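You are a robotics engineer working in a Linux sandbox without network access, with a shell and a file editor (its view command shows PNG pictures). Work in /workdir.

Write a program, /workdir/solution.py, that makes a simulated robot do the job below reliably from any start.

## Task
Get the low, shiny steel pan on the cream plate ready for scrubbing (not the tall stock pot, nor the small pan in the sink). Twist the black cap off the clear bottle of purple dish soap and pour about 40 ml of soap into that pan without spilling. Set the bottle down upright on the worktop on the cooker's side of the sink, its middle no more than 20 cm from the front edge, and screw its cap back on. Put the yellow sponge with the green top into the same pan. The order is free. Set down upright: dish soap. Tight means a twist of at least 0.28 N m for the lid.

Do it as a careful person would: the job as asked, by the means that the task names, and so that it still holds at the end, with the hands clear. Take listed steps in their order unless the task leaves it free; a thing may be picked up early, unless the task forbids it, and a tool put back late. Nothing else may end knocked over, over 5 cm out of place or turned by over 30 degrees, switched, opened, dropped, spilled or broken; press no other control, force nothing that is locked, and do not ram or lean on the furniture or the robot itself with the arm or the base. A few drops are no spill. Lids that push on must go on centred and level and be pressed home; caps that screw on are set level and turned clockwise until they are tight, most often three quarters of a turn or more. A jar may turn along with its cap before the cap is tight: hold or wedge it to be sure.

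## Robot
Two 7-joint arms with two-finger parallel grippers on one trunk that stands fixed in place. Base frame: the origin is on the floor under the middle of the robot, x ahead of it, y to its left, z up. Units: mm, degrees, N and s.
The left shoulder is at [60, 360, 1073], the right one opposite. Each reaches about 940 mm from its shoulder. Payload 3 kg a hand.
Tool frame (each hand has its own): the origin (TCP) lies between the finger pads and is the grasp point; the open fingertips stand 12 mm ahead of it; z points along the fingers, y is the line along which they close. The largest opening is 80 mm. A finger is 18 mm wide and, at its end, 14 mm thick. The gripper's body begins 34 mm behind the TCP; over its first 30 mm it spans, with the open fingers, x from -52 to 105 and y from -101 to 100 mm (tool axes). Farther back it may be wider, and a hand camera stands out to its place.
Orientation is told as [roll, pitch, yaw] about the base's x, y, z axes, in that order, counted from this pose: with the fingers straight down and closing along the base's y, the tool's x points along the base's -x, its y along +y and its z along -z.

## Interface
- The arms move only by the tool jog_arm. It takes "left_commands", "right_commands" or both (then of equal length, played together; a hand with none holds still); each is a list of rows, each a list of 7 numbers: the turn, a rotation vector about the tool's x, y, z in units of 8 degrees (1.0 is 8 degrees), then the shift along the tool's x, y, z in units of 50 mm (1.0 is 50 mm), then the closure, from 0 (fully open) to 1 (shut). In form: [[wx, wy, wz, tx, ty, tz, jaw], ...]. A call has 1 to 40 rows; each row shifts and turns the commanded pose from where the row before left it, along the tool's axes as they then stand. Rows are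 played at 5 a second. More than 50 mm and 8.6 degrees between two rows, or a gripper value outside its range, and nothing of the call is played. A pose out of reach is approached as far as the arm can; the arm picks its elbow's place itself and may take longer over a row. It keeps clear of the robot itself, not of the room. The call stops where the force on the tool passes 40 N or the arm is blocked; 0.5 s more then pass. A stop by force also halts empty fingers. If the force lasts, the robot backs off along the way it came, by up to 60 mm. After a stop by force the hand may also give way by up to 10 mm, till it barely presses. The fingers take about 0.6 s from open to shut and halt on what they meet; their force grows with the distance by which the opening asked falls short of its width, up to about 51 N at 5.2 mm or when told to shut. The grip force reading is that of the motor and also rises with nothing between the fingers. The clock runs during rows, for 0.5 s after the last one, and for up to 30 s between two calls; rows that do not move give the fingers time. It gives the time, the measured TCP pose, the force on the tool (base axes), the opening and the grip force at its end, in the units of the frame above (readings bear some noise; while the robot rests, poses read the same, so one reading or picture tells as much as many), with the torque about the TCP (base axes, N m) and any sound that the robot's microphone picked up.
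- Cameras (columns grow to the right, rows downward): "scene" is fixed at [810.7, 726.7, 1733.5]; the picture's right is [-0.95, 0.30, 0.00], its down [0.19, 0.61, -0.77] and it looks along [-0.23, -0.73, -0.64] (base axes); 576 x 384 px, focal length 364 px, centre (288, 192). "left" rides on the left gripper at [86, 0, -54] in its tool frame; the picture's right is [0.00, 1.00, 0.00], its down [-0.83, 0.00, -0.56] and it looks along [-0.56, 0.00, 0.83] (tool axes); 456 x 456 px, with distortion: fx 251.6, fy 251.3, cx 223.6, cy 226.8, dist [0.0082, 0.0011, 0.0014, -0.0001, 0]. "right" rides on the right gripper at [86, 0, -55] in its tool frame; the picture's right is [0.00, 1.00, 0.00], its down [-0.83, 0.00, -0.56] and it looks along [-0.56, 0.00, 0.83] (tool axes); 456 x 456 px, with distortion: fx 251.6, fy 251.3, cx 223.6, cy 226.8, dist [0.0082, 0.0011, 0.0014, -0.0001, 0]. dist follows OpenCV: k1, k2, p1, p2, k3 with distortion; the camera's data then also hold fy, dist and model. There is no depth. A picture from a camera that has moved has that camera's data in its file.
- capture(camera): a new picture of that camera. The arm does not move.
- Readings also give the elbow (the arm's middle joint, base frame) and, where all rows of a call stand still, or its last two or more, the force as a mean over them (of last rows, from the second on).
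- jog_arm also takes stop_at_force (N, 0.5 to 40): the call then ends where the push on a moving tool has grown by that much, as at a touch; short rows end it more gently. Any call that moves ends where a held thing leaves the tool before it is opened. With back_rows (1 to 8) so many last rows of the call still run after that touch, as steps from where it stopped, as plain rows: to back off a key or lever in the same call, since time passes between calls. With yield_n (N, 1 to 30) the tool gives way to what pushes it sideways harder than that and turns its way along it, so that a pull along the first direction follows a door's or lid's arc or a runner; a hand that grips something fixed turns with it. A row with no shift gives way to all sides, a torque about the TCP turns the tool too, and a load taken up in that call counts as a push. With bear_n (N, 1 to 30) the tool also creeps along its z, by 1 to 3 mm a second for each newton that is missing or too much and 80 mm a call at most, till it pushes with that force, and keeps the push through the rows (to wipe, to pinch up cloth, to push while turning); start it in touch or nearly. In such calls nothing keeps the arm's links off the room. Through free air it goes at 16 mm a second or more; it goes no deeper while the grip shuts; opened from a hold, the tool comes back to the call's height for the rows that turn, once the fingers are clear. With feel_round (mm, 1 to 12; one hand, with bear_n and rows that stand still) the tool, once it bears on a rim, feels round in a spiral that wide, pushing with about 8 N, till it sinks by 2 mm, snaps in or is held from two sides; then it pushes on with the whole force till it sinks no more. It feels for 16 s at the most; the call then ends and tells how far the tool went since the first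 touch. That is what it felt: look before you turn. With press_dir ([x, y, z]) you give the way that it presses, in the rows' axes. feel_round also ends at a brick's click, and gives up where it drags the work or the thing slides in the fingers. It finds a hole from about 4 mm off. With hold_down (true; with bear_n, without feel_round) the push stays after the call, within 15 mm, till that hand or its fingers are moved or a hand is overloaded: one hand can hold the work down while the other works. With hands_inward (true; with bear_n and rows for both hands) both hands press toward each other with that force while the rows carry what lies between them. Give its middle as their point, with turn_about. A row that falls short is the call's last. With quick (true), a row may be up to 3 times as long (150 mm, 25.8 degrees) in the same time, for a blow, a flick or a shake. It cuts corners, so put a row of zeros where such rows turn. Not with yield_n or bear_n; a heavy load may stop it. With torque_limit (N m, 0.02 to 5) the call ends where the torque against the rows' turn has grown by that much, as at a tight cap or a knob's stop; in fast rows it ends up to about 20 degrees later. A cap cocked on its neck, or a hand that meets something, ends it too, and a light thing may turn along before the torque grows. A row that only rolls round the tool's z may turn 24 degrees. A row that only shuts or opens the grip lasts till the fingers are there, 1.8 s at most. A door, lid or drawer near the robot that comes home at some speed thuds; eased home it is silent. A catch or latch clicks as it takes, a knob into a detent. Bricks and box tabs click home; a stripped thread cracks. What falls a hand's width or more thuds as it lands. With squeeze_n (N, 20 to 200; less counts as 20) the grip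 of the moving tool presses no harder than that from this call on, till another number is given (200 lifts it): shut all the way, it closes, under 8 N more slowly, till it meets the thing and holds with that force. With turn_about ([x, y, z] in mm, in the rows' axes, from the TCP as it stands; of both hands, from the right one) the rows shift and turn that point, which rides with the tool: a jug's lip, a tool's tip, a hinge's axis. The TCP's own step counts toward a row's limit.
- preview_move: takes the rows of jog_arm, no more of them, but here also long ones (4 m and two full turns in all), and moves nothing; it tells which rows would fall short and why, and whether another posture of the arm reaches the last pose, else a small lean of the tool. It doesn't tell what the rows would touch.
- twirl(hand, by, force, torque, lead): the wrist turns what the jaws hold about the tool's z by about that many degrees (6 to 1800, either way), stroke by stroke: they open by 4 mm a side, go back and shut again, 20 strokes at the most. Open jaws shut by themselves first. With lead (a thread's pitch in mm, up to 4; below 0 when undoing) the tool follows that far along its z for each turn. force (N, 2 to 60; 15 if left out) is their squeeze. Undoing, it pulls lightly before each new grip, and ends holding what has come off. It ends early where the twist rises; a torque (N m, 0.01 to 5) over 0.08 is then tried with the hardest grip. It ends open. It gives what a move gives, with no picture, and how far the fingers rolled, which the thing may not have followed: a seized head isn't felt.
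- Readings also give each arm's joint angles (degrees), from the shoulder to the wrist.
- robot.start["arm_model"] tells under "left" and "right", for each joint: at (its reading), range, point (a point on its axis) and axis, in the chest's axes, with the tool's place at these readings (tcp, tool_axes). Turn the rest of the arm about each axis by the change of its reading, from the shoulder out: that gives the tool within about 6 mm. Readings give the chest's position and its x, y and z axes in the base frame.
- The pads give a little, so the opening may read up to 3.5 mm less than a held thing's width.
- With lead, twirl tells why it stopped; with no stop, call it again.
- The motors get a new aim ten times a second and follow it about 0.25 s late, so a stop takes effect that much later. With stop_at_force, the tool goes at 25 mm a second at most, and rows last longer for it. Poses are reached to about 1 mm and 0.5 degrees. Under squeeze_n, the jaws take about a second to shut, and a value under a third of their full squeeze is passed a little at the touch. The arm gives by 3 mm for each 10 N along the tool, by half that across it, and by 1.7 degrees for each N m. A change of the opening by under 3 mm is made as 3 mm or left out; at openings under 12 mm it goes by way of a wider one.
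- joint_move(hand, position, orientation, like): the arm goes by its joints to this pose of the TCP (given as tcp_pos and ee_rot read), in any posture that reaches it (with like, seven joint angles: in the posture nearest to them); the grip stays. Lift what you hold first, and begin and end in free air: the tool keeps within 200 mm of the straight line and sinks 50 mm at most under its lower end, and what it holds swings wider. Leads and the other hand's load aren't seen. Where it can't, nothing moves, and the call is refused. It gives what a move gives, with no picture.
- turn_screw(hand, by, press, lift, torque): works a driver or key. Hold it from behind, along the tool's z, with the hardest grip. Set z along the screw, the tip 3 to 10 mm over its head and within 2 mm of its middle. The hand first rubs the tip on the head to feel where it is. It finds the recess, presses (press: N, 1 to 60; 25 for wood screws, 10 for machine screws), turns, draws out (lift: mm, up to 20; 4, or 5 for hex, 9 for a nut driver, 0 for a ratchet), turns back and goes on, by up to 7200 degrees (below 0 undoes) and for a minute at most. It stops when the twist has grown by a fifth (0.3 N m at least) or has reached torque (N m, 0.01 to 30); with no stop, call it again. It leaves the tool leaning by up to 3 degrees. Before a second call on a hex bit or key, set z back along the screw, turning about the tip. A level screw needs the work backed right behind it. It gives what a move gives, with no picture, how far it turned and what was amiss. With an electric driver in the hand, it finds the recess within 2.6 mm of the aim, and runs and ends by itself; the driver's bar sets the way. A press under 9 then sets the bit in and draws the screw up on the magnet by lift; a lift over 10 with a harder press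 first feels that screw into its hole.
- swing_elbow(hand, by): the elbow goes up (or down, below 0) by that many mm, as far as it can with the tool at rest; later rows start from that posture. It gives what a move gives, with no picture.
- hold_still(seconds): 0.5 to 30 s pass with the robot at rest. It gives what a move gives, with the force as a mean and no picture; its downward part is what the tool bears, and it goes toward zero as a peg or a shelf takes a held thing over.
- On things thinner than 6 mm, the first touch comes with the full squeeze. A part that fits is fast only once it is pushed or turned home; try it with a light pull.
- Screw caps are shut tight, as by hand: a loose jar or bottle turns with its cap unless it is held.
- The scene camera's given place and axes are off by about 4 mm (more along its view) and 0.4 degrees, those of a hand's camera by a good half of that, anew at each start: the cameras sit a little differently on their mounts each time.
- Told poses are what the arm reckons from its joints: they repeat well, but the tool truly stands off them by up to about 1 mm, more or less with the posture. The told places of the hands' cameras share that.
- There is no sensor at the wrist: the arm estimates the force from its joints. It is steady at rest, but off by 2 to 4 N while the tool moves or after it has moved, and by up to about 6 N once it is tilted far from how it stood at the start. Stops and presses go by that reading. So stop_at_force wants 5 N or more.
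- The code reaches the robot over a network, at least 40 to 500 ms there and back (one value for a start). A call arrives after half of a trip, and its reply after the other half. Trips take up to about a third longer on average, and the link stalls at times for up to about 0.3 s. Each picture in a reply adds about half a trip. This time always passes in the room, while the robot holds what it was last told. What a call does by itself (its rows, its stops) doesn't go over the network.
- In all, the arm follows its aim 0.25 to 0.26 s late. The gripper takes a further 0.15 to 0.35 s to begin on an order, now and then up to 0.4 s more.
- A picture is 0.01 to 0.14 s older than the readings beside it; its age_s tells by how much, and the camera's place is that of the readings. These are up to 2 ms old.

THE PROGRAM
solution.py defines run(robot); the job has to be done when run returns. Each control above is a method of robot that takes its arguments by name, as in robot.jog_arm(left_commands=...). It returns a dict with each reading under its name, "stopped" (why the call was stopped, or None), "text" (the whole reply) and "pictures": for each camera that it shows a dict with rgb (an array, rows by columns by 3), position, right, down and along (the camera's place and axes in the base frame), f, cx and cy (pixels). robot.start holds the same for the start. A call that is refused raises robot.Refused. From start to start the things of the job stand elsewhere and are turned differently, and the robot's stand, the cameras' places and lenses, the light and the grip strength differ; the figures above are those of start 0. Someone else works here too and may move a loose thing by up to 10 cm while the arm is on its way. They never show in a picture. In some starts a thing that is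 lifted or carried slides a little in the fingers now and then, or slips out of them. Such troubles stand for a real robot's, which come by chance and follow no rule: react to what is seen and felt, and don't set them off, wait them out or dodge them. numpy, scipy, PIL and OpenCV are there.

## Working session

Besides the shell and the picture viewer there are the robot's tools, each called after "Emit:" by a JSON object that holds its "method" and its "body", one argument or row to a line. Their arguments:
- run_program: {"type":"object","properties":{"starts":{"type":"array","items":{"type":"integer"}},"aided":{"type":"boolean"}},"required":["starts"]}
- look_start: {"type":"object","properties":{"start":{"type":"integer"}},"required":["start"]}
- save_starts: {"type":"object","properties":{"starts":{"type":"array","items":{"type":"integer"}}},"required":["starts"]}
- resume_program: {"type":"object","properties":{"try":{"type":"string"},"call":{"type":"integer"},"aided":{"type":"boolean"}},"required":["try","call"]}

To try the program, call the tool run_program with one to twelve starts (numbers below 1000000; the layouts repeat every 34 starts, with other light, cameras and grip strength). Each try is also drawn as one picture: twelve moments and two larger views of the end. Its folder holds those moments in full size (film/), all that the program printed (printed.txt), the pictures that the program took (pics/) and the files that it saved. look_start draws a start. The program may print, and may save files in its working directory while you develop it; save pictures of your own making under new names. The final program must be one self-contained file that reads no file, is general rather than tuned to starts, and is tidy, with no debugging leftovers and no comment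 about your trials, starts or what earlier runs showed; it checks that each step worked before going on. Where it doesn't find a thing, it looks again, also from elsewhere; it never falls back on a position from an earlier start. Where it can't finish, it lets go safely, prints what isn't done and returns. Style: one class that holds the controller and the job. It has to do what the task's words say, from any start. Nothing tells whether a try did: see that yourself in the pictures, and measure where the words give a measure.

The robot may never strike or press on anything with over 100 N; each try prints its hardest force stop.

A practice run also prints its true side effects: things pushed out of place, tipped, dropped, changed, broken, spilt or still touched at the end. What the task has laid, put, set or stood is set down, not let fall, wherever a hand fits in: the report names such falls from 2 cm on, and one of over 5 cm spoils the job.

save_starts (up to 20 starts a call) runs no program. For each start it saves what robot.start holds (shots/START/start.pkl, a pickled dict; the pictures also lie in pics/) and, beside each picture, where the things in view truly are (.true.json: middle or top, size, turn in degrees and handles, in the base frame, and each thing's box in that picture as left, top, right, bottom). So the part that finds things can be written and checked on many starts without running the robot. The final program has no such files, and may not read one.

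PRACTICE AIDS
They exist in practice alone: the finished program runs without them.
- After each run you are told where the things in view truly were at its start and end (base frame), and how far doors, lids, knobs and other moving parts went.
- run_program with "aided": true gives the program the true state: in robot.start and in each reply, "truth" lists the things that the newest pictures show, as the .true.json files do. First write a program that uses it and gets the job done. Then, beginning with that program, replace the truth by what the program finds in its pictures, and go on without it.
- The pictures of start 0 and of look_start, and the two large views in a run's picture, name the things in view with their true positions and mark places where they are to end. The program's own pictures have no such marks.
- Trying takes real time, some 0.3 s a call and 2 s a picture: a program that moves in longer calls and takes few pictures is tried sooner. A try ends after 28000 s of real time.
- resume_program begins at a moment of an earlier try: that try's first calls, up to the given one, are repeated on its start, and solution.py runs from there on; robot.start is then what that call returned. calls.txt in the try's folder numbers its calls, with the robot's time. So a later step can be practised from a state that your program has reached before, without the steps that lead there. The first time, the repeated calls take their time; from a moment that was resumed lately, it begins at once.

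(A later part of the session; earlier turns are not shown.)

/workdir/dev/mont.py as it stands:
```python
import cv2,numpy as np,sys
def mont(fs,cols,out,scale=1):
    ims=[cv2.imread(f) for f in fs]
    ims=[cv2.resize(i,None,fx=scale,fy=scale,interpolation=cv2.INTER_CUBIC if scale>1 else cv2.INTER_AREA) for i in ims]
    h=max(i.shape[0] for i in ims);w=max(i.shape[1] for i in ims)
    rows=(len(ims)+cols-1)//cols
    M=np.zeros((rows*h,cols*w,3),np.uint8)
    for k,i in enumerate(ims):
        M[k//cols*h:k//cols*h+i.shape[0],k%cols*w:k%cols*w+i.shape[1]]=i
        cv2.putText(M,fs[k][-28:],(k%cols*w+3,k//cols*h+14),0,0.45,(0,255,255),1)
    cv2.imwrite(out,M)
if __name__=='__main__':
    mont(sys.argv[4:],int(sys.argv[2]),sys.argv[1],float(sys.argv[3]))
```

```bash
cd /workdir/dev; cat > base.py <<'E'
import numpy as np, cv2, time
from scipy.spatial.transform import Rotation as Rot
np.set_printoptions(precision=2,suppress=True,linewidth=200)
R0=np.diag([-1.,1.,-1.])
UP=np.array([0,0,1.])
def rot(v,deg):
    v=np.array(v,float);return Rot.from_rotvec(v/np.linalg.norm(v)*np.radians(deg)).as_matrix()
def frame(z,x):
    z=np.array(z,float);z/=np.linalg.norm(z);x=np.array(x,float);x-=z*(x@z);x/=np.linalg.norm(x)
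    return np.column_stack([x,np.cross(z,x),z])
def down(yaw): return rot(UP,yaw)@R0
def hdir(yaw): return np.array([np.cos(np.radians(yaw)),np.sin(np.radians(yaw)),0])
class B:
    def __init__(s,robot):
        s.robot=robot; s.last=robot.start; s.jaw={'left':0.,'right':0.}; s.n=0; s.truth={}
        s.note(robot.start)
    def note(s,r):
        for t in r.get('truth',None) or []:
            if isinstance(t,dict): s.truth[t['name']]=t
    def call(s,name,**k):
        r=getattr(s.robot,name)(**k); s.n+=1
        if 'left_tcp_pos' in r: s.last=r
        s.note(r)
        return r
    def pose(s,h):
        return np.array(s.last[h+'_tcp_pos'],float),Rot.from_euler('xyz',s.last[h+'_ee_rot'],degrees=True).as_matrix()@R0
    def show(s,h,tag=''):
        r=s.last
        print(f"[{s.n}] {tag} t={r['time_s']} {h} p={r[h+'_tcp_pos']} rot={r[h+'_ee_rot']} F={r[h+'_force']} T={r[h+'_wrist_torque']} open={r[h+'_opening']} gf={r[h+'_grip_force']} q={r[h+'_joint angles']} stop={r['stopped']}")
    def rows(s,h,way,step=40,turn=7):
        p,R=s.pose(h);rows=[]
        for p1,R1 in way:
            p1=np.array(p1,float)
            w=Rot.from_matrix(R.T@R1).as_rotvec(degrees=True)
            n=int(max(1,np.ceil(np.linalg.norm(p1-p)/step),np.ceil(np.linalg.norm(w)/turn)))
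            dR=Rot.from_rotvec(w/n,degrees=True).as_matrix();d=(p1-p)/n
            for i in range(n):
                rows.append([*(w/n/8),*(R.T@d/50),s.jaw[h]]);R=R@dR
            p=p1
        return [[float(v) for v in r] for r in rows]
    def path(s,h,way,step=40,turn=7,**k):
        rows=s.rows(h,way,step,turn)
        for i in range(0,len(rows),40):
            r=s.call('jog_arm',**{h+'_commands':rows[i:i+40]},**k)
            if r['stopped']: break
        return r
    def go(s,h,p,R=None,**k):
        return s.path(h,[(p,s.pose(h)[1] if R is None else R)],**k)
    def grip(s,h,jaw,n=1,**k):
        s.jaw[h]=jaw
        return s.call('jog_arm',**{h+'_commands':[[0,0,0,0,0,0,jaw]]*n},**k)
    def jm(s,h,p,R,like=None):
        k={} if like is None else {'like':[float(v) for v in like]}
        return s.call('joint_move',hand=h,position=[float(v) for v in p],orientation=[float(v) for v in Rot.from_matrix(R@R0.T).as_euler('xyz',degrees=True)],**k)
    def cap(s,c): return s.call('capture',camera=c)
E
cat > e1.py <<'E'
def run(robot):
    b=B(robot)
    print(robot.start.get('truth'))
    c=np.array([580.,-180,1189])
    t0=time.time()
    r=b.go('right',c+[0,0,90],down(0)); b.show('right','above'); print(r['text']); print(r.keys(), list(r['pictures'].keys()), time.time()-t0)
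    t0=time.time()
    r=b.cap('right'); print(r['text']); print(r.keys(), time.time()-t0)
    r=b.go('right',c+[0,0,40],down(0)); b.show('right','above')
    r=b.cap('right')
    r=b.go('right',c+[0,0,1],down(0),step=10); b.show('right','at')
    r=b.grip('right',1); b.show('right','grip')
    r=b.call('hold_still',seconds=1); b.show('right','still')
    r=b.cap('right')
    r=b.go('right',c+[0,0,26],down(0),step=8); b.show('right','lift')
    r=b.call('hold_still',seconds=1); b.show('right','still')
    r=b.go('right',[535,-130,1215],down(15),step=15); b.show('right','carry')
    r=b.go('right',[535,-130,1186],down(15),step=4,stop_at_force=6); b.show('right','down'); print(r['text'])
    r=b.call('hold_still',seconds=1); b.show('right','still')
    z=hdir(-75);R=frame(z,UP);g=np.array([535,-130,1020.])-18*z
    r=b.jm('left',g-100*z+[0,0,60],R,like=[10,28,20,115,125,60,25]); b.show('left','pre'); print(r['text'])
    r=b.go('left',g-100*z,R); b.show('left','pre')
    b.cap('left');b.cap('scene')
    r=b.go('left',g-50*z,R); b.show('left','pre')
    b.cap('left')
    r=b.go('left',g,R,step=6,stop_at_force=8); b.show('left','in')
    r=b.grip('left',1); b.show('left','grip'); b.show('right','grip')
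    b.cap('left');b.cap('scene');b.cap('right')
    print(b.truth)
E
cat base.py e1.py > ../solution.py
```

```text
(no output)
```

Emit:
{"method": "run_program", "body": {
  "starts": [34],
  "aided": true
}}

```text
start 34: the program ran to its end; ended at 27 s after 24 calls; force stops 0; side effects: dish soap is still touched; dish soap/cap is still touched; picture: runs/003_start34/film.png
truly, at the start (base frame, mm): dish soap bottle middle [580.0, -180.0, 1051.0], turned -90.0 degrees; steel pan middle [795.0, 37.0, 956.0], turned -90.0 degrees; sink bench top [560.0, 80.0, 900.0], turned -90.0 degrees; sponge middle [503.0, 159.0, 916.0]; lid middle [580.0, -180.0, 1189.0], turned -90.0 degrees
truly, at the end (base frame, mm): dish soap bottle middle [535.0, -130.0, 1052.0], turned -75.0 degrees; steel pan middle [795.0, 37.0, 956.0], turned -90.0 degrees; sponge middle [503.0, 159.0, 916.0]; lid middle [535.0, -129.0, 1190.0], turned -75.0 degrees; spoon middle [625.0, -10.0, 904.0], turned -70.0 degrees; spoon middle [728.0, -150.0, 904.0], turned -28.0 degrees; dinner plate middle [793.0, 34.0, 912.0], turned -90.0 degrees; mug middle [891.0, -191.0, 953.0], turned -18.0 degrees; brown jar middle [785.0, -360.0, 815.0], turned -90.0 degrees
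1.0, 0.0, 0.0], [0.0, 1.0, 0.0], [0.0, 0.0, 1.0]]
[15] pre t=20.6 left p=[504.9, -15.9, 1020.6] rot=[-86.2, 89.9, 18.7] F=[-2.2, 0.6, 1.3] T=[-0.07, 0.02, 0.41] open=80.0 gf=0.1 q=[16.8, 7.4, 10.9, 139.5, 127.0, 67.3, 24.9] stop=None
[18] pre t=21.8 left p=[517.9, -64.5, 1019.3] rot=[81.1, 89.7, -173.7] F=[-1.8, 0.1, 0.4] T=[-0.22, -0.03, 0.27] open=80.0 gf=0.0 q=[19.6, 12.4, 13.3, 132.4, 131.0, 62.7, 24.3] stop=None
[20] in t=24.5 left p=[530.0, -112.5, 1020.2] rot=[-51.2, 89.9, 54.0] F=[-0.5, 0.9, 1.2] T=[0.06, -0.07, 0.14] open=80.0 gf=0.1 q=[22.4, 17.6, 15.0, 124.5, 133.5, 58.1, 23.2] stop=None
[21] grip t=26.1 left p=[530.2, -112.3, 1020.1] rot=[-50.1, 89.9, 55.1] F=[-0.4, 1.1, 0.9] T=[0.05, -0.07, 0.08] open=58.6 gf=43.9 q=[22.4, 17.6, 15.0, 124.5, 133.5, 58.1, 23.2] stop=None
[21] grip t=26.1 right p=[535.2, -129.5, 1190.0] rot=[0.0, 0.1, 15.2] F=[0.7, 0.2, -3.6] T=[0.27, 0.26, 0.08] open=33.0 gf=44.2 q=[11.6, -6.4, 13.5, 108.2, 1.5, 78.2, 9.5] stop=None
{'dish soap bottle': {'name': 'dish soap bottle', 'centre': [535.0, -130.0, 1052.0], 'size': [99.0, 61.0, 303.0], 'yaw': -75.0, 'tilt': 0, 'foot_top_z': [900.0, 1203.0]}, 'steel pan': {'name': 'steel pan', 'centre': [795.0, 37.0, 956.0], 'size': [208.0, 203.0, 92.0], 'yaw': -90.0, 'tilt': 2, 'foot_top_z': [906.0, 1007.0]}, 'sink bench': {'name': 'sink bench', 'top': [560.0, 80.0, 900.0], 'size': [600.0, 180.0], 'yaw': -90.0}, 'sponge': {'name': 'sponge', 'centre': [503.0, 159.0, 916.0], 'corners': [[546.0, 191.0, 929.0], [490.0, 211.0, 917.0], [460.0, 127.0, 903.0], [516.0, 107.0, 917.0]], 'top_z': 932.0}, 'lid': {'name': 'lid', 'centre': [535.0, -129.0, 1190.0], 'size': [34.0, 34.0, 34.0], 'yaw': -75.0, 'tilt': 0, 'foot_top_z': [1173.0, 1207.0]}, 'spoon': {'name': 'spoon', 'centre': [728.0, -150.0, 904.0], 'size':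 [190.0, 40.0, 8.0], 'yaw': -28.0, 'tilt': 0, 'foot_top_z': [900.0, 908.0]}, 'agate pebble': {'name': 'agate pebble', 'centre': [1005.0, -272.0, 1225.0], 'size': [32.0, 22.0, 26.0], 'yaw': -81.0, 'tilt': 43, 'foot_top_z': [1207.0, 1243.0]}, 'mug': {'name': 'mug', 'centre': [891.0, -191.0, 953.0], 'size': [130.0, 97.0, 107.0], 'yaw': -18.0, 'tilt': 0, 'foot_top_z': [900.0, 1007.0]}, 'dinner plate': {'name': 'dinner plate', 'centre': [793.0, 34.0, 912.0], 'size': [270.0, 257.0, 24.0], 'yaw': -90.0, 'tilt': 0, 'foot_top_z': [900.0, 924.0]}, 'brown jar': {'name': 'brown jar', 'centre': [785.0, -360.0, 815.0], 'size': [80.0, 77.0, 140.0], 'yaw': -90.0, 'tilt': 0, 'foot_top_z': [745.0, 885.0]}}
```

```bash
cd /workdir; d=runs/003_start34; ls $d $d/pics; cut -c1-330 $d/printed.txt | grep -v -E '^(left_|right_|chest)' | head -50; cat $d/calls.txt | cut -c1-150; python3 dev/mont.py dev/m1.png 4 1 $(ls $d/pics/*.png | tail -n +4)
```

```text
runs/003_start34:
calls.txt
film
film.png
pics
printed.txt
solution.py

runs/003_start34/pics:
000_left.json
000_left.png
000_right.json
000_right.png
000_scene.json
000_scene.png
002_right.json
002_right.png
004_right.json
004_right.png
009_right.json
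009_right.png
019_left.json
019_left.png
020_scene.json
020_scene.png
022_left.json
022_left.png
026_left.json
026_left.png
027_scene.json
027_scene.png
028_right.json
028_right.png
[{'name': 'dish soap bottle', 'centre': [580.0, -180.0, 1051.0], 'size': [99.0, 61.0, 303.0], 'yaw': -90.0, 'tilt': 0, 'foot_top_z': [900.0, 1203.0]}, {'name': 'steel pan', 'centre': [795.0, 37.0, 956.0], 'size': [208.0, 203.0, 92.0], 'yaw': -90.0, 'tilt': 2, 'foot_top_z': [906.0, 1007.0]}, {'name': 'sink bench', 'top': [560.0, 
[1] above t=1.6 right p=[579.9, -180.2, 1279.8] rot=[-0.1, 0.1, 0.0] F=[-0.5, 0.2, 0.6] T=[0.2, 0.02, 0.15] open=80.0 gf=0.1 q=[8.3, 0.0, 10.8, 87.7, 0.0, 92.4, 19.1] stop=None
time_s: 1.6
right joints allow a turn about the tool's z of: [90.0, -220.0]
dict_keys(['stopped', 'text', 'time_s', 'left_tcp_pos', 'left_ee_rot', 'left_force', 'left_wrist_torque', 'left_opening', 'left_grip_force', 'left_joint angles', 'left_elbow', 'right_tcp_pos', 'right_ee_rot', 'right_force', 'right_wrist_torque', 'right_opening', 'right_grip_force', 'right_joint angles', 'right_elbow', "right joi
taken
dict_keys(['stopped', 'text', 'taken', 'truth', 'pictures']) 1.1275913715362549
[3] above t=2.7 right p=[580.3, -179.8, 1228.7] rot=[0.0, 0.0, 0.0] F=[-0.1, 1.0, 0.6] T=[0.1, 0.12, 0.18] open=80.0 gf=0.1 q=[8.2, -1.8, 10.7, 97.4, 0.3, 84.4, 18.9] stop=None
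[5] at t=4.2 right p=[579.9, -179.9, 1189.7] rot=[0.0, 0.0, 0.0] F=[0.6, 0.2, -0.4] T=[0.21, 0.22, 0.03] open=80.0 gf=0.0 q=[8.2, -2.4, 10.7, 103.8, 0.4, 78.6, 18.8] stop=None
[6] grip t=5.8 right p=[579.9, -180.0, 1189.9] rot=[0.0, 0.0, 0.0] F=[0.6, 0.1, 0.0] T=[0.2, 0.22, 0.03] open=33.0 gf=44.5 q=[8.2, -2.4, 10.6, 103.8, 0.5, 78.6, 18.7] stop=None
[7] still t=7.3 right p=[579.9, -180.0, 1189.9] rot=[0.0, 0.0, 0.0] F=[0.6, 0.1, -0.3] T=[0.2, 0.22, 0.03] open=33.0 gf=43.9 q=[8.2, -2.4, 10.6, 103.8, 0.5, 78.6, 18.7] stop=None
[9] lift t=8.8 right p=[579.9, -179.7, 1215.0] rot=[0.0, 0.0, 0.0] F=[0.1, 1.0, -3.6] T=[0.31, 0.14, 0.03] open=33.0 gf=44.1 q=[8.2, -2.2, 10.7, 99.9, 0.4, 82.3, 18.8] stop=None
[10] still t=10.4 right p=[579.8, -179.7, 1214.9] rot=[0.0, 0.0, 0.0] F=[-0.1, 0.6, -3.6] T=[0.33, 0.13, 0.02] open=33.0 gf=44.2 q=[8.2, -2.2, 10.7, 99.9, 0.4, 82.3, 18.8] stop=None
[11] carry t=12.0 right p=[534.9, -130.6, 1214.7] rot=[-0.1, 0.0, 14.8] F=[0.7, 0.5, -3.3] T=[0.19, 0.07, -0.01] open=33.0 gf=43.8 q=[11.5, -6.4, 13.4, 104.6, 1.4, 81.7, 9.9] stop=None
[12] down t=14.4 right p=[535.2, -129.5, 1189.9] rot=[0.0, 0.1, 15.2] F=[0.3, 0.5, -1.9] T=[0.13, 0.09, 0.03] open=33.0 gf=44.0 q=[11.6, -6.4, 13.5, 108.2, 1.5, 78.1, 9.5] stop=stopped in row 8 (right hand): the force on the tool changed by as much as was asked; the commanded pose now lies on the row's line, as far along as the 
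time_s: 14.4
right joints allow a turn about the tool's z of: [110.0, -220.0]
stopped in row 8 (right hand): the force on the tool changed by as much as was asked; the commanded pose now lies on the row's line, as far along as the tool got
[13] still t=15.9 right p=[535.2, -129.5, 1190.0] rot=[0.0, 0.1, 15.2] F=[0.3, 0.3, -1.9] T=[0.15, 0.09, 0.02] open=33.0 gf=43.9 q=[11.6, -6.4, 13.5, 108.2, 1.5, 78.1, 9.5] stop=None
[14] pre t=19.6 left p=[504.1, -15.9, 1079.7] rot=[-21.1, 90.0, 83.8] F=[-3.6, 0.3, 1.4] T=[-0.07, -0.13, 0.56] open=80.0 gf=0.1 q=[17.3, -0.7, 11.3, 139.6, 125.5, 63.1, 32.3] stop=None
time_s: 19.6
[15] pre t=20.6 left p=[504.9, -15.9, 1020.6] rot=[-86.2, 89.9, 18.7] F=[-2.2, 0.6, 1.3] T=[-0.07, 0.02, 0.41] open=80.0 gf=0.1 q=[16.8, 7.4, 10.9, 139.5, 127.0, 67.3, 24.9] stop=None
[18] pre t=21.8 left p=[517.9, -64.5, 1019.3] rot=[81.1, 89.7, -173.7] F=[-1.8, 0.1, 0.4] T=[-0.22, -0.03, 0.27] open=80.0 gf=0.0 q=[19.6, 12.4, 13.3, 132.4, 131.0, 62.7, 24.3] stop=None
[20] in t=24.5 left p=[530.0, -112.5, 1020.2] rot=[-51.2, 89.9, 54.0] F=[-0.5, 0.9, 1.2] T=[0.06, -0.07, 0.14] open=80.0 gf=0.1 q=[22.4, 17.6, 15.0, 124.5, 133.5, 58.1, 23.2] stop=None
[21] grip t=26.1 left p=[530.2, -112.3, 1020.1] rot=[-50.1, 89.9, 55.1] F=[-0.4, 1.1, 0.9] T=[0.05, -0.07, 0.08] open=58.6 gf=43.9 q=[22.4, 17.6, 15.0, 124.5, 133.5, 58.1, 23.2] stop=None
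[21] grip t=26.1 right p=[535.2, -129.5, 1190.0] rot=[0.0, 0.1, 15.2] F=[0.7, 0.2, -3.6] T=[0.27, 0.26, 0.08] open=33.0 gf=44.2 q=[11.6, -6.4, 13.5, 108.2, 1.5, 78.2, 9.5] stop=None
{'dish soap bottle': {'name': 'dish soap bottle', 'centre': [535.0, -130.0, 1052.0], 'size': [99.0, 61.0, 303.0], 'yaw': -75.0, 'tilt': 0, 'foot_top_z': [900.0, 1203.0]}, 'steel pan': {'name': 'steel pan', 'centre': [795.0, 37.0, 956.0], 'size': [208.0, 203.0, 92.0], 'yaw': -90.0, 'tilt': 2, 'foot_top_z': [906.0, 1007.0]}, 'sink
1 1.6 s jog_arm
2 1.6 s capture
3 2.7 s jog_arm
4 2.7 s capture
5 4.2 s jog_arm
6 5.8 s jog_arm
7 7.3 s hold_still
8 7.4 s capture
9 8.8 s jog_arm
10 10.4 s hold_still
11 12.0 s jog_arm
12 14.4 s jog_arm
13 15.9 s hold_still
14 19.6 s joint_move
15 20.6 s jog_arm
16 20.6 s capture
17 20.7 s capture
18 21.8 s jog_arm
19 21.8 s capture
20 24.5 s jog_arm
21 26.1 s jog_arm
22 26.2 s capture
23 26.4 s capture
24 26.5 s capture
```

View /workdir/dev/m1.png

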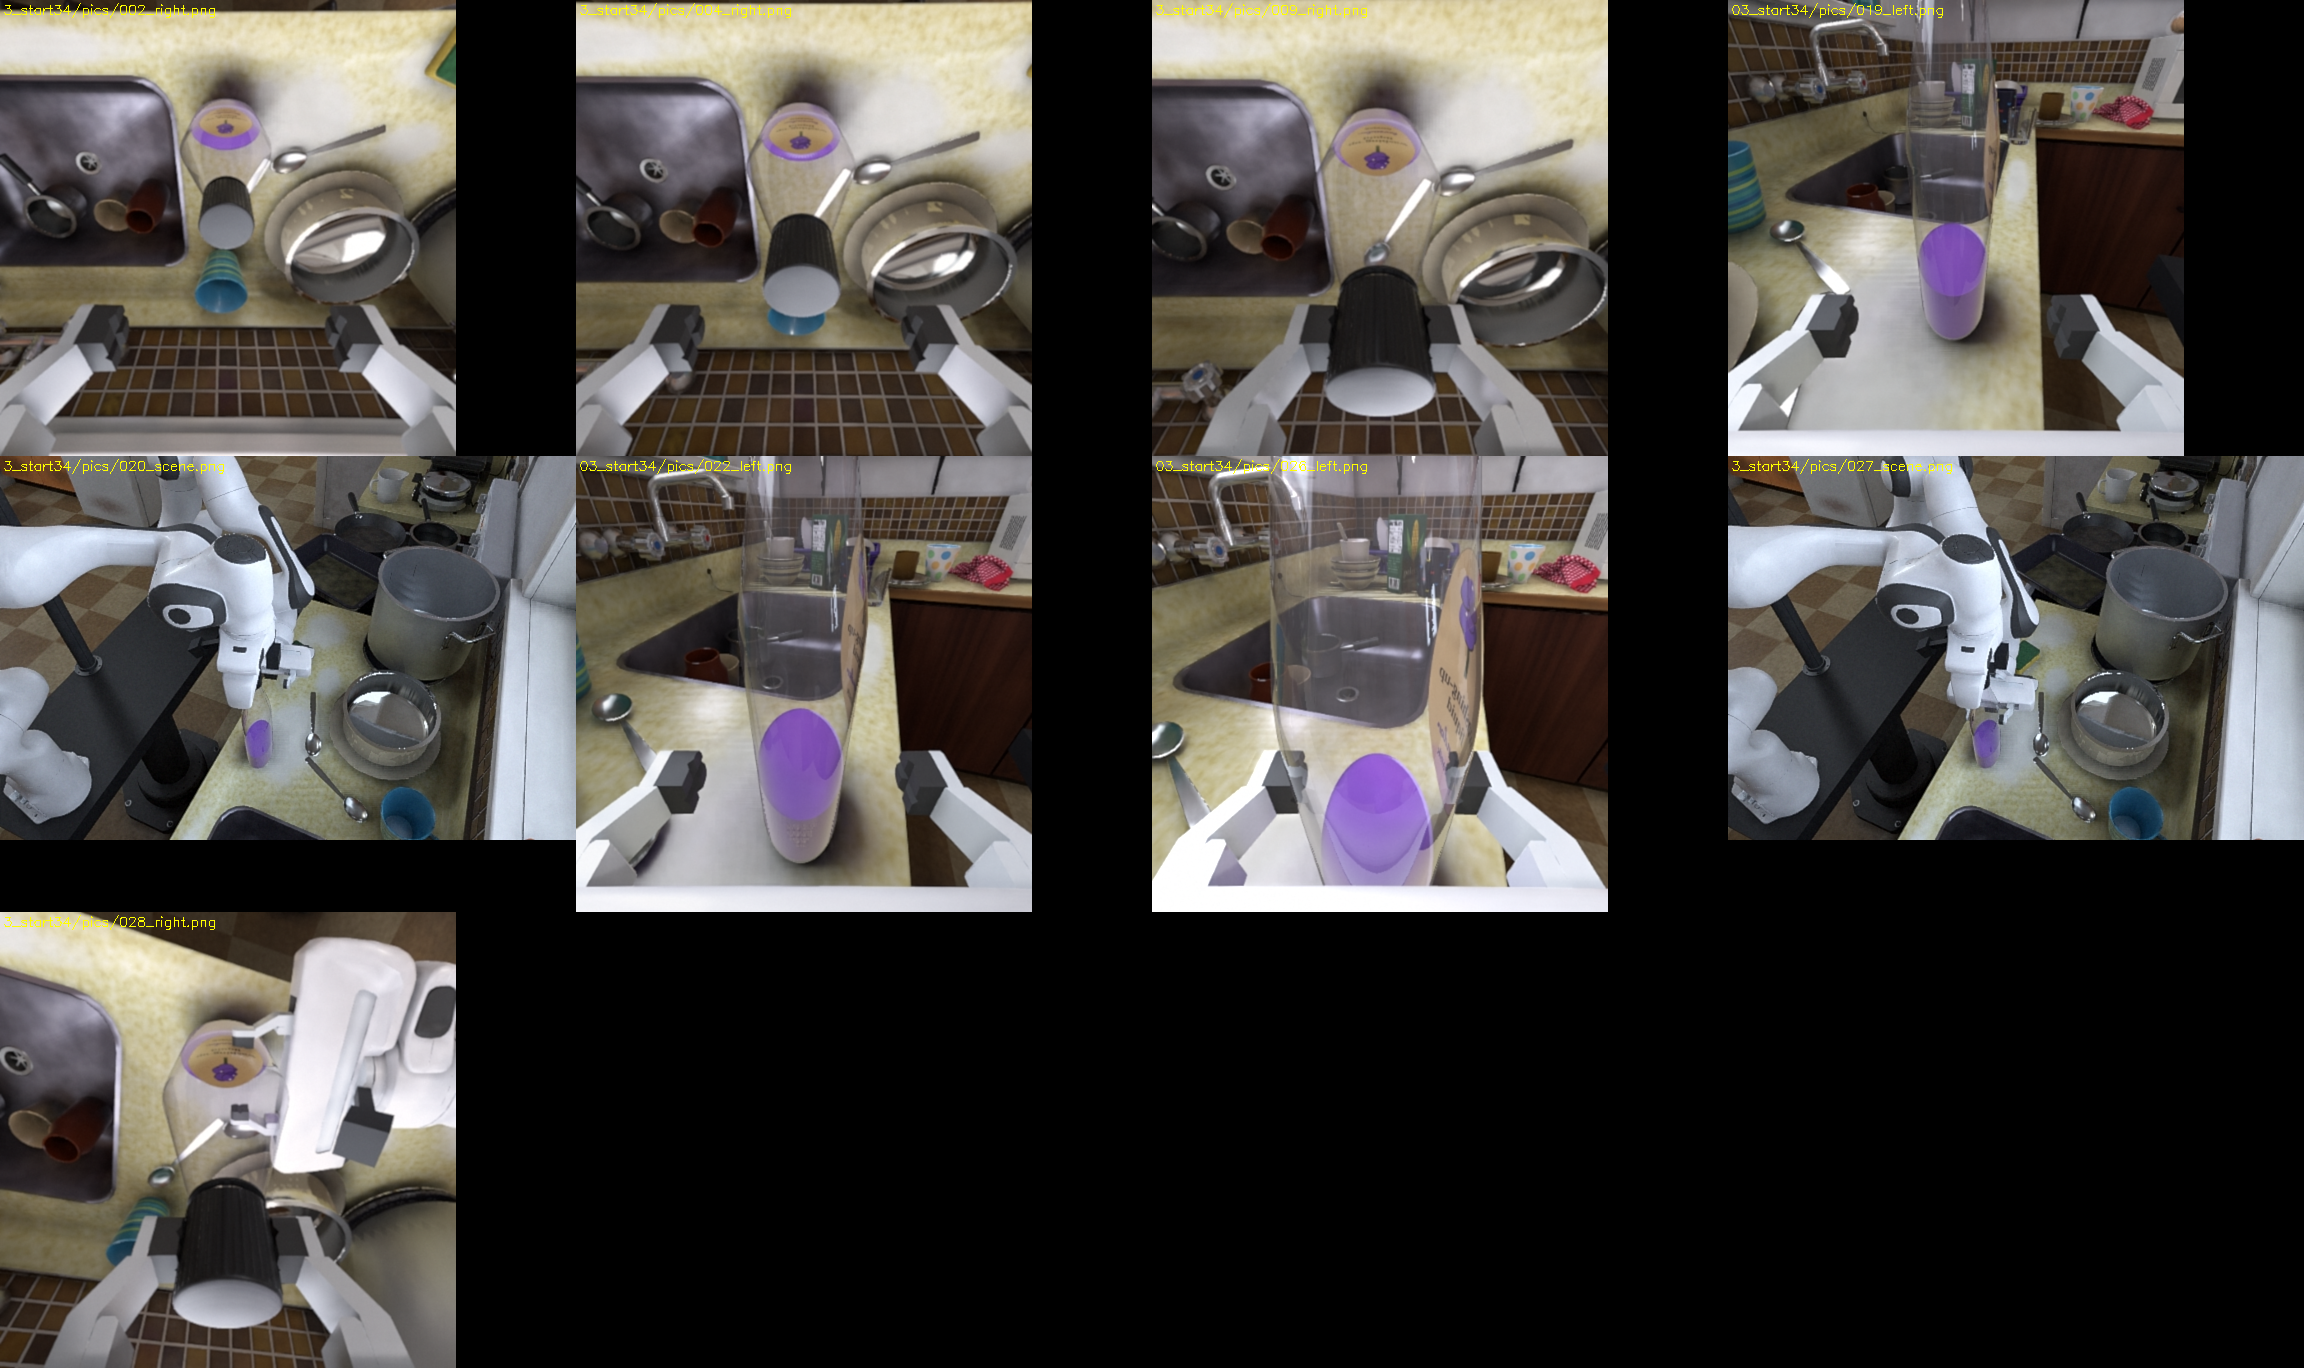

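```bash
cd /workdir/dev; cat > e2.py <<'E'
def run(robot):
    b=B(robot); b.jaw={'left':1.,'right':1.}
    r=b.call('hold_still',seconds=.5); b.show('right');b.show('left')
    p,R=b.pose('right')
    r=b.grip('right',0.45); b.show('right','open');b.show('left')
    r=b.go('right',p+[0,0,2],down(-75),turn=8); b.show('right','back'); print(r['text'][-200:])
    r=b.grip('right',1); b.show('right','grip')
    for k in range(10):
        r=b.call('jog_arm',right_commands=[[0,0,-1,0,0,0,1]]*2+[[0,0,-0.5,0,0,0,1]]); b.show('right','turn'); print('     left',r['left_force'],r['left_wrist_torque'],b.truth['lid'])
    b.cap('right')
    r=b.call('twirl',hand='right',by=-360,lead=-3,force=40); b.show('right','twirl'); print(r['text'][-400:]); print(b.truth['lid'])
    b.cap('right');print(b.truth['lid'])
E
cat base.py e2.py > ../solution.py
```

```text
(no output)
```

Emit:
{"method": "resume_program", "body": {
  "try": "003_start34",
  "call": 21,
  "aided": true
}}

```text
start 34: the program ran to its end; ended at 64 s after 17 calls; force stops 0; side effects: dish soap is still touched; dish soap/cap is still touched; picture: runs/004_start34/film.png
truly, at the start (base frame, mm): dish soap bottle middle [580.0, -180.0, 1051.0], turned -90.0 degrees; steel pan middle [795.0, 37.0, 956.0], turned -90.0 degrees; sink bench top [560.0, 80.0, 900.0], turned -90.0 degrees; sponge middle [503.0, 159.0, 916.0]; lid middle [580.0, -180.0, 1189.0], turned -90.0 degrees
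truly, at the end (base frame, mm): dish soap bottle middle [535.0, -130.0, 1052.0], turned -75.0 degrees; steel pan middle [795.0, 37.0, 956.0], turned -90.0 degrees; sink bench top [560.0, 80.0, 900.0], turned -90.0 degrees; sponge middle [503.0, 159.0, 916.0]; lid middle [535.0, -129.0, 1198.0], turned 35.0 degrees; spoon middle [625.0, -10.0, 904.0], turned -70.0 degrees; spoon middle [728.0, -150.0, 904.0], turned -28.0 degrees; dinner plate middle [793.0, 34.0, 912.0], turned -90.0 degrees; mug middle [891.0, -191.0, 953.0], turned -18.0 degrees; brown jar middle [785.0, -360.0, 815.0], turned -90.0 degrees
{'name': 'lid', 'centre': [535.0, -129.0, 1191.0], 'size': [34.0, 34.0, 34.0], 'yaw': 45.0, 'tilt': 0, 'foot_top_z': [1174.0, 1208.0]}
[11] turn t=41.2 right p=[534.6, -129.2, 1193.9] rot=[-0.1, 0.0, 64.8] F=[1.3, -0.8, 1.0] T=[0.1, 0.25, -0.12] open=32.4 gf=44.0 q=[13.9, -6.5, 11.3, 107.8, 1.2, 78.5, -39.9] stop=None
     left [-2.7, 0.5, 2.2] [0.02, 0.01, 0.52] {'name': 'lid', 'centre': [534.0, -129.0, 1191.0], 'size': [34.0, 34.0, 34.0], 'yaw': 65.0, 'tilt': 0, 'foot_top_z': [1174.0, 1208.0]}
[12] turn t=42.4 right p=[534.7, -129.3, 1194.1] rot=[-0.1, 0.1, 84.9] F=[1.7, -0.1, 4.2] T=[0.09, 0.22, 0.19] open=32.4 gf=43.9 q=[14.8, -6.5, 10.5, 107.8, 1.1, 78.5, -59.9] stop=None
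     left [-2.7, 0.5, 2.2] [0.07, -0.02, 0.53] {'name': 'lid', 'centre': [534.0, -129.0, 1191.0], 'size': [34.0, 34.0, 34.0], 'yaw': 85.0, 'tilt': 0, 'foot_top_z': [1174.0, 1208.0]}
[13] turn t=43.6 right p=[534.4, -129.6, 1194.4] rot=[-0.1, 0.1, 104.8] F=[1.1, -1.6, 4.0] T=[0.07, 0.26, 0.02] open=32.4 gf=43.5 q=[15.7, -6.5, 9.6, 107.8, 1.0, 78.5, -79.7] stop=None
     left [-3.0, 0.7, 2.2] [0.05, -0.03, 0.54] {'name': 'lid', 'centre': [534.0, -129.0, 1192.0], 'size': [34.0, 34.0, 34.0], 'yaw': 105.0, 'tilt': 0, 'foot_top_z': [1174.0, 1209.0]}
[14] turn t=44.7 right p=[534.5, -129.6, 1194.7] rot=[0.0, 0.1, 124.9] F=[1.4, -0.7, 3.9] T=[0.05, 0.3, -0.12] open=32.4 gf=44.2 q=[16.6, -6.5, 8.8, 107.8, 0.9, 78.6, -99.7] stop=None
     left [-2.8, 2.0, 1.8] [0.07, 0.0, 0.49] {'name': 'lid', 'centre': [534.0, -129.0, 1192.0], 'size': [34.0, 34.0, 34.0], 'yaw': 125.0, 'tilt': 0, 'foot_top_z': [1175.0, 1209.0]}
[16] twirl t=64.0 right p=[535.0, -129.5, 1201.4] rot=[0.1, -0.1, -145.1] F=[0.2, 1.2, -0.5] T=[0.06, 0.11, 0.19] open=32.4 gf=44.0 q=[20.6, -6.3, 5.0, 106.6, 0.4, 79.7, -189.3] stop=it has come off its thread and is still held

right_force: [0.2, 1.2, -0.5]
right_wrist_torque: [0.06, 0.11, 0.19]
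right_opening: 32.4
right_grip_force: 44.0
right_joint angles: [20.6, -6.3, 5.0, 106.6, 0.4, 79.7, -189.3]
right_elbow: [102.0, -337.1, 1396.0]
chest position: [0.1, 0.0, 1073.1]
chest axes: [[1.0, 0.0, 0.0], [0.0, 1.0, 0.0], [0.0, 0.0, 1.0]]
fingers rolled: -270.0
strokes: 3
stopped: it has come off its thread and is still held
{'name': 'lid', 'centre': [535.0, -129.0, 1199.0], 'size': [34.0, 34.0, 34.0], 'yaw': 35.0, 'tilt': 0, 'foot_top_z': [1181.0, 1216.0]}
{'name': 'lid', 'centre': [535.0, -129.0, 1199.0], 'size': [34.0, 34.0, 34.0], 'yaw': 35.0, 'tilt': 0, 'foot_top_z': [1181.0, 1216.0]}
```

```bash
cd /workdir; d=runs/004_start34; cut -c1-260 $d/printed.txt | grep -v -E '^(left_|right_|chest)' | head -24 | sed -e "s/'size': \[34.0, 34.0, 34.0\], //" ; cat $d/calls.txt | tail -20 | tr '\n' ';'
```

```text
[1]  t=27.2 right p=[535.2, -129.5, 1190.2] rot=[0.0, 0.1, 15.2] F=[0.6, 0.4, -3.7] T=[0.26, 0.24, 0.08] open=33.0 gf=43.5 q=[11.6, -6.4, 13.5, 108.2, 1.5, 78.2, 9.5] stop=None
[1]  t=27.2 left p=[530.2, -112.5, 1020.2] rot=[-51.9, 89.8, 53.2] F=[-0.4, 1.2, 0.9] T=[0.03, -0.09, 0.07] open=58.6 gf=43.5 q=[22.4, 17.6, 15.0, 124.5, 133.5, 58.1, 23.2] stop=None
[2] open t=28.4 right p=[534.7, -129.6, 1190.2] rot=[0.0, -0.2, 15.2] F=[1.2, 0.2, -0.1] T=[0.3, 0.2, 0.12] open=44.0 gf=0.0 q=[11.6, -6.7, 13.5, 108.5, 1.6, 77.8, 9.4] stop=None
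[2]  t=28.4 left p=[530.2, -112.5, 1020.2] rot=[-52.7, 89.6, 52.5] F=[-0.6, 0.3, -0.3] T=[-0.09, -0.12, 0.27] open=58.6 gf=43.9 q=[22.4, 17.6, 15.0, 124.4, 133.4, 57.9, 23.1] stop=None
[3] back t=31.4 right p=[534.5, -128.9, 1192.4] rot=[-0.1, -0.1, -75.4] F=[0.4, -0.1, -0.2] T=[0.08, 0.24, 0.04] open=44.0 gf=0.1 q=[7.4, -6.6, 17.6, 107.9, 2.0, 78.5, 99.8] stop=None
_elbow: [98.0, -329.9, 1395.8]
right joints allow a turn about the tool's z of: [20.0, -310.0]
[4] grip t=32.9 right p=[534.8, -129.9, 1192.5] rot=[-0.1, -0.1, -75.3] F=[1.1, -0.2, -0.3] T=[0.04, 0.22, 0.11] open=32.4 gf=43.8 q=[7.4, -6.6, 17.5, 107.9, 1.9, 78.5, 99.7] stop=None
[5] turn t=34.1 right p=[535.1, -129.9, 1192.6] rot=[-0.1, -0.1, -55.4] F=[1.5, 0.6, 0.0] T=[0.12, 0.16, -0.13] open=32.4 gf=43.9 q=[8.3, -6.5, 16.6, 107.8, 1.8, 78.5, 79.9] stop=None
     left [-2.6, 1.3, 3.0] [0.18, -0.05, 0.64] {'name': 'lid', 'centre': [535.0, -129.0, 1190.0], 'yaw': -55.0, 'tilt': 0, 'foot_top_z': [1173.0, 1207.0]}
[6] turn t=35.3 right p=[535.1, -130.1, 1192.9] rot=[0.0, 0.1, -35.3] F=[0.3, -0.7, -0.4] T=[0.05, 0.04, 0.17] open=32.4 gf=44.2 q=[9.2, -6.5, 15.7, 107.8, 1.9, 78.5, 59.7] stop=None
     left [-2.0, 2.9, 2.5] [0.11, 0.05, 0.43] {'name': 'lid', 'centre': [535.0, -130.0, 1190.0], 'yaw': -35.0, 'tilt': 0, 'foot_top_z': [1173.0, 1207.0]}
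[7] turn t=36.5 right p=[534.9, -129.8, 1193.0] rot=[-0.1, 0.0, -15.4] F=[-0.6, 0.8, 2.5] T=[0.06, 0.08, 0.02] open=32.4 gf=43.9 q=[10.2, -6.5, 14.8, 107.9, 1.7, 78.5, 39.9] stop=None
     left [-1.2, 1.7, 2.3] [0.05, -0.03, 0.36] {'name': 'lid', 'centre': [535.0, -129.0, 1190.0], 'yaw': -15.0, 'tilt': 0, 'foot_top_z': [1173.0, 1207.0]}
[8] turn t=37.6 right p=[534.6, -129.5, 1193.2] rot=[-0.1, 0.0, 4.8] F=[0.6, -0.8, 2.5] T=[0.16, 0.15, -0.07] open=32.4 gf=44.2 q=[11.1, -6.6, 14.0, 107.9, 1.5, 78.5, 19.9] stop=None
     left [-1.7, 2.0, 2.2] [0.02, -0.06, 0.37] {'name': 'lid', 'centre': [535.0, -129.0, 1190.0], 'yaw': 5.0, 'tilt': 0, 'foot_top_z': [1173.0, 1207.0]}
[9] turn t=38.9 right p=[534.7, -129.9, 1193.4] rot=[0.0, 0.0, 24.7] F=[1.4, 0.8, 2.1] T=[0.11, 0.2, -0.07] open=32.4 gf=44.2 q=[12.0, -6.5, 13.1, 107.9, 1.5, 78.5, 0.0] stop=None
     left [-1.8, 0.8, 1.9] [0.0, -0.03, 0.42] {'name': 'lid', 'centre': [535.0, -129.0, 1191.0], 'yaw': 25.0, 'tilt': 0, 'foot_top_z': [1174.0, 1208.0]}
[10] turn t=40.0 right p=[534.7, -129.4, 1193.7] rot=[-0.1, 0.0, 45.0] F=[1.1, -0.1, 2.3] T=[0.02, 0.16, -0.07] open=32.4 gf=43.7 q=[13.0, -6.5, 12.2, 107.9, 1.4, 78.5, -20.2] stop=None
     left [-3.0, 0.5, 2.3] [0.09, 0.05, 0.55] {'name': 'lid', 'centre': [535.0, -129.0, 1191.0], 'yaw': 45.0, 'tilt': 0, 'foot_top_z': [1174.0, 1208.0]}
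[11] turn t=41.2 right p=[534.6, -129.2, 1193.9] rot=[-0.1, 0.0, 64.8] F=[1.3, -0.8, 1.0] T=[0.1, 0.25, -0.12] open=32.4 gf=44.0 q=[13.9, -6.5, 11.3, 107.8, 1.2, 78.5, -39.9] stop=None
     left [-2.7, 0.5, 2.2] [0.02, 0.01, 0.52] {'name': 'lid', 'centre': [534.0, -129.0, 1191.0], 'yaw': 65.0, 'tilt': 0, 'foot_top_z': [1174.0, 1208.0]}
[12] turn t=42.4 right p=[534.7, -129.3, 1194.1] rot=[-0.1, 0.1, 84.9] F=[1.7, -0.1, 4.2] T=[0.09, 0.22, 0.19] open=32.4 gf=43.9 q=[14.8, -6.5, 10.5, 107.8, 1.1, 78.5, -59.9] stop=None
     left [-2.7, 0.5, 2.2] [0.07, -0.02, 0.53] {'name': 'lid', 'centre': [534.0, -129.0, 1191.0], 'yaw': 85.0, 'tilt': 0, 'foot_top_z': [1174.0, 1208.0]}
19 21.8 s capture;20 24.5 s jog_arm;21 26.1 s jog_arm;22 27.2 s hold_still;23 28.4 s jog_arm;24 31.4 s jog_arm;25 32.9 s jog_arm;26 34.1 s jog_arm;27 35.3 s jog_arm;28 36.5 s jog_arm;29 37.6 s jog_arm;30 38.9 s jog_arm;31 40.0 s jog_arm;32 41.2 s jog_arm;33 42.4 s jog_arm;34 43.6 s jog_arm;35 44.7 s jog_arm;36 44.8 s capture;37 64.0 s twirl;38 64.1 s capture;
```

```bash
cd /workdir/dev; cat > e3.py <<'E'
def run(robot):
    b=B(robot); b.jaw={'left':1.,'right':1.}
    p,R=b.pose('right')
    b.go('right',p+[0,0,35],step=6); b.show('right','up'); b.cap('right')
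    b.go('right',p+[0,0,70],down(150)); b.cap('right')
    Rw=frame([0,np.sin(np.radians(45)),-np.cos(np.radians(45))],[0,-1,0])
    b.path('right',[([620,-270,1260],down(90)),([640,-220,1120],Rw)]); b.show('right','watch')
    pl,Rl=b.pose('left'); z=hdir(-75)
    b.cap('left')
    b.go('left',pl+[0,0,40],step=10); b.show('left','lift'); b.cap('left')
    T=np.array([593,7,1060.])
    b.go('left',T,frame(z,UP),step=20); b.show('left','over'); b.cap('left'); b.cap('right')
    for th in [30,60,75,80,83,85,87,88,89,90,91,92,93]:
        b.go('left',T,rot(z,-th)@frame(z,UP),turn=3); 
        r=b.call('hold_still',seconds=1.5); b.show('left',str(th))
        b.cap('left'); b.cap('right')
        print(b.truth['dish soap bottle'])
    b.go('left',T,frame(z,UP),turn=5); b.show('left','back'); b.cap('left'); b.cap('right');b.cap('scene')
E
cat base.py e3.py > ../solution.py
```

```text
(no output)
```

Emit:
{"method": "resume_program", "body": {
  "try": "004_start34",
  "call": 37,
  "aided": true
}}

```text
start 34: the program ran to its end; ended at 127 s after 67 calls; force stops 0; side effects: dish soap is still touched; dish soap/cap is still touched; picture: runs/005_start34/film.png
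truly, at the start (base frame, mm): dish soap bottle middle [580.0, -180.0, 1051.0], turned -90.0 degrees; steel pan middle [795.0, 37.0, 956.0], turned -90.0 degrees; sink bench top [560.0, 80.0, 900.0], turned -90.0 degrees; sponge middle [503.0, 159.0, 916.0]; lid middle [580.0, -180.0, 1189.0], turned -90.0 degrees
truly, at the end (base frame, mm): dish soap bottle middle [598.0, -10.0, 1091.0], turned -75.0 degrees; steel pan middle [795.0, 37.0, 956.0], turned -90.0 degrees; sponge middle [503.0, 159.0, 916.0]; lid middle [640.0, -218.0, 1118.0], turned -90.0 degrees; spoon middle [625.0, -10.0, 904.0], turned -70.0 degrees; spoon middle [728.0, -150.0, 904.0], turned -28.0 degrees; dinner plate middle [793.0, 34.0, 912.0], turned -90.0 degrees; mug middle [891.0, -191.0, 953.0], turned -18.0 degrees; cold tap middle [913.0, -450.0, 1052.0], turned to 0.0 degrees (shut 0.0, open 90.0); dinner plate middle [795.0, 302.0, 919.0], turned -90.0 degrees; dinner plate middle [795.0, 302.0, 912.0], turned -90.0 degrees; stock pot middle [810.0, 328.0, 1047.0], turned -46.0 degrees; soap sliver middle [988.0, -482.0, 1222.0], turned -85.0 degrees
truly, parts that move: cold tap turns from 0 (shut) to 90 (open) degrees: 0 at the start, 0 to 0 on the way, 0 at the end; tap spout turns from -70 (shut) to 70 (open) degrees: 22 at the start, 22 to 22 on the way, 22 at the end
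rot=[89.7, 3.1, -165.0] F=[-0.8, 1.1, -1.3] T=[0.17, -0.09, 0.19] open=58.4 gf=43.8 q=[-23.0, 17.0, 46.8, 125.7, 113.2, 57.4, 118.3] stop=None
{'name': 'dish soap bottle', 'centre': [628.0, -2.0, 1062.0], 'size': [99.0, 61.0, 303.0], 'yaw': -75.0, 'tilt': 87, 'foot_top_z': [1023.0, 1101.0]}
[41] 88 t=106.4 left p=[593.0, 7.0, 1059.6] rot=[90.3, 1.8, -165.0] F=[-2.0, 2.0, -3.1] T=[-0.01, -0.14, 0.33] open=58.4 gf=43.6 q=[-27.1, 18.8, 51.3, 125.6, 112.7, 56.3, 118.5] stop=None
{'name': 'dish soap bottle', 'centre': [628.0, -2.0, 1061.0], 'size': [99.0, 61.0, 303.0], 'yaw': -75.0, 'tilt': 88, 'foot_top_z': [1026.0, 1096.0]}
[45] 89 t=109.5 left p=[593.3, 7.1, 1060.5] rot=[89.8, 1.2, -165.0] F=[-1.1, 0.2, -1.5] T=[0.04, -0.05, 0.26] open=58.4 gf=43.8 q=[-32.9, 21.3, 57.9, 125.3, 110.9, 53.1, 118.6] stop=None
{'name': 'dish soap bottle', 'centre': [628.0, -2.0, 1061.0], 'size': [99.0, 61.0, 303.0], 'yaw': -75.0, 'tilt': 89, 'foot_top_z': [1028.0, 1094.0]}
[49] 90 t=112.6 left p=[593.0, 6.9, 1059.6] rot=[90.1, 0.1, -165.0] F=[0.2, 1.9, -2.1] T=[0.0, -0.11, 0.03] open=58.4 gf=43.4 q=[-36.8, 24.3, 62.6, 125.1, 109.6, 50.7, 118.4] stop=None
{'name': 'dish soap bottle', 'centre': [628.0, -2.0, 1060.0], 'size': [99.0, 61.0, 303.0], 'yaw': -75.0, 'tilt': 90, 'foot_top_z': [1029.0, 1091.0]}
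[53] 91 t=115.7 left p=[592.9, 7.4, 1060.3] rot=[90.0, -1.2, -165.0] F=[-2.5, 1.9, -4.1] T=[-0.14, -0.18, 0.4] open=58.4 gf=43.3 q=[-40.8, 28.1, 67.7, 124.8, 107.8, 47.1, 118.5] stop=None
{'name': 'dish soap bottle', 'centre': [628.0, -2.0, 1060.0], 'size': [99.0, 61.0, 303.0], 'yaw': -75.0, 'tilt': 91, 'foot_top_z': [1025.0, 1094.0]}
[57] 92 t=118.8 left p=[592.8, 7.1, 1060.0] rot=[89.9, -2.0, -165.0] F=[-1.9, 1.0, -1.3] T=[0.07, -0.03, 0.42] open=58.4 gf=43.7 q=[-42.3, 30.1, 69.8, 124.7, 106.8, 45.2, 118.7] stop=None
{'name': 'dish soap bottle', 'centre': [628.0, -2.0, 1059.0], 'size': [99.0, 61.0, 303.0], 'yaw': -75.0, 'tilt': 92, 'foot_top_z': [1022.0, 1095.0]}
[61] 93 t=121.8 left p=[592.8, 7.1, 1059.8] rot=[89.9, -2.9, -165.1] F=[-1.2, 1.2, -3.2] T=[-0.12, -0.07, 0.21] open=58.4 gf=43.6 q=[-44.5, 33.8, 73.0, 124.4, 105.1, 41.9, 118.7] stop=None
{'name': 'dish soap bottle', 'centre': [628.0, -2.0, 1058.0], 'size': [99.0, 61.0, 303.0], 'yaw': -75.0, 'tilt': 93, 'foot_top_z': [1019.0, 1097.0]}
[64] back t=126.4 left p=[592.6, 7.1, 1059.8] rot=[83.2, 89.7, -171.7] F=[-0.8, 1.1, -0.5] T=[0.28, -0.01, 0.23] open=58.4 gf=43.7 q=[-39.3, 26.4, 65.8, 125.1, 108.8, 48.4, 28.0] stop=None
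```

```bash
cd /workdir; d=runs/005_start34; ls $d/pics/*.png | xargs -n1 basename | tr '\n' ' '; f=($(ls $d/pics/*.png)); python3 dev/mont.py dev/m1.png 5 0.8 $(ls $d/pics/*_right.png | head -20); python3 dev/mont.py dev/m2.png 6 0.6 $(ls $d/pics/*_left.png | head -20)
```

```text
049_right.png 051_right.png 054_left.png 056_left.png 058_left.png 059_right.png 063_left.png 064_right.png 068_left.png 069_right.png 073_left.png 074_right.png 077_left.png 078_right.png 082_left.png 083_right.png 086_left.png 087_right.png 091_left.png 092_right.png 095_left.png 096_right.png 100_left.png 101_right.png 104_left.png 105_right.png 109_left.png 110_right.png 113_left.png 114_right.png 118_left.png 119_right.png 121_left.png 122_right.png 123_scene.png 
```

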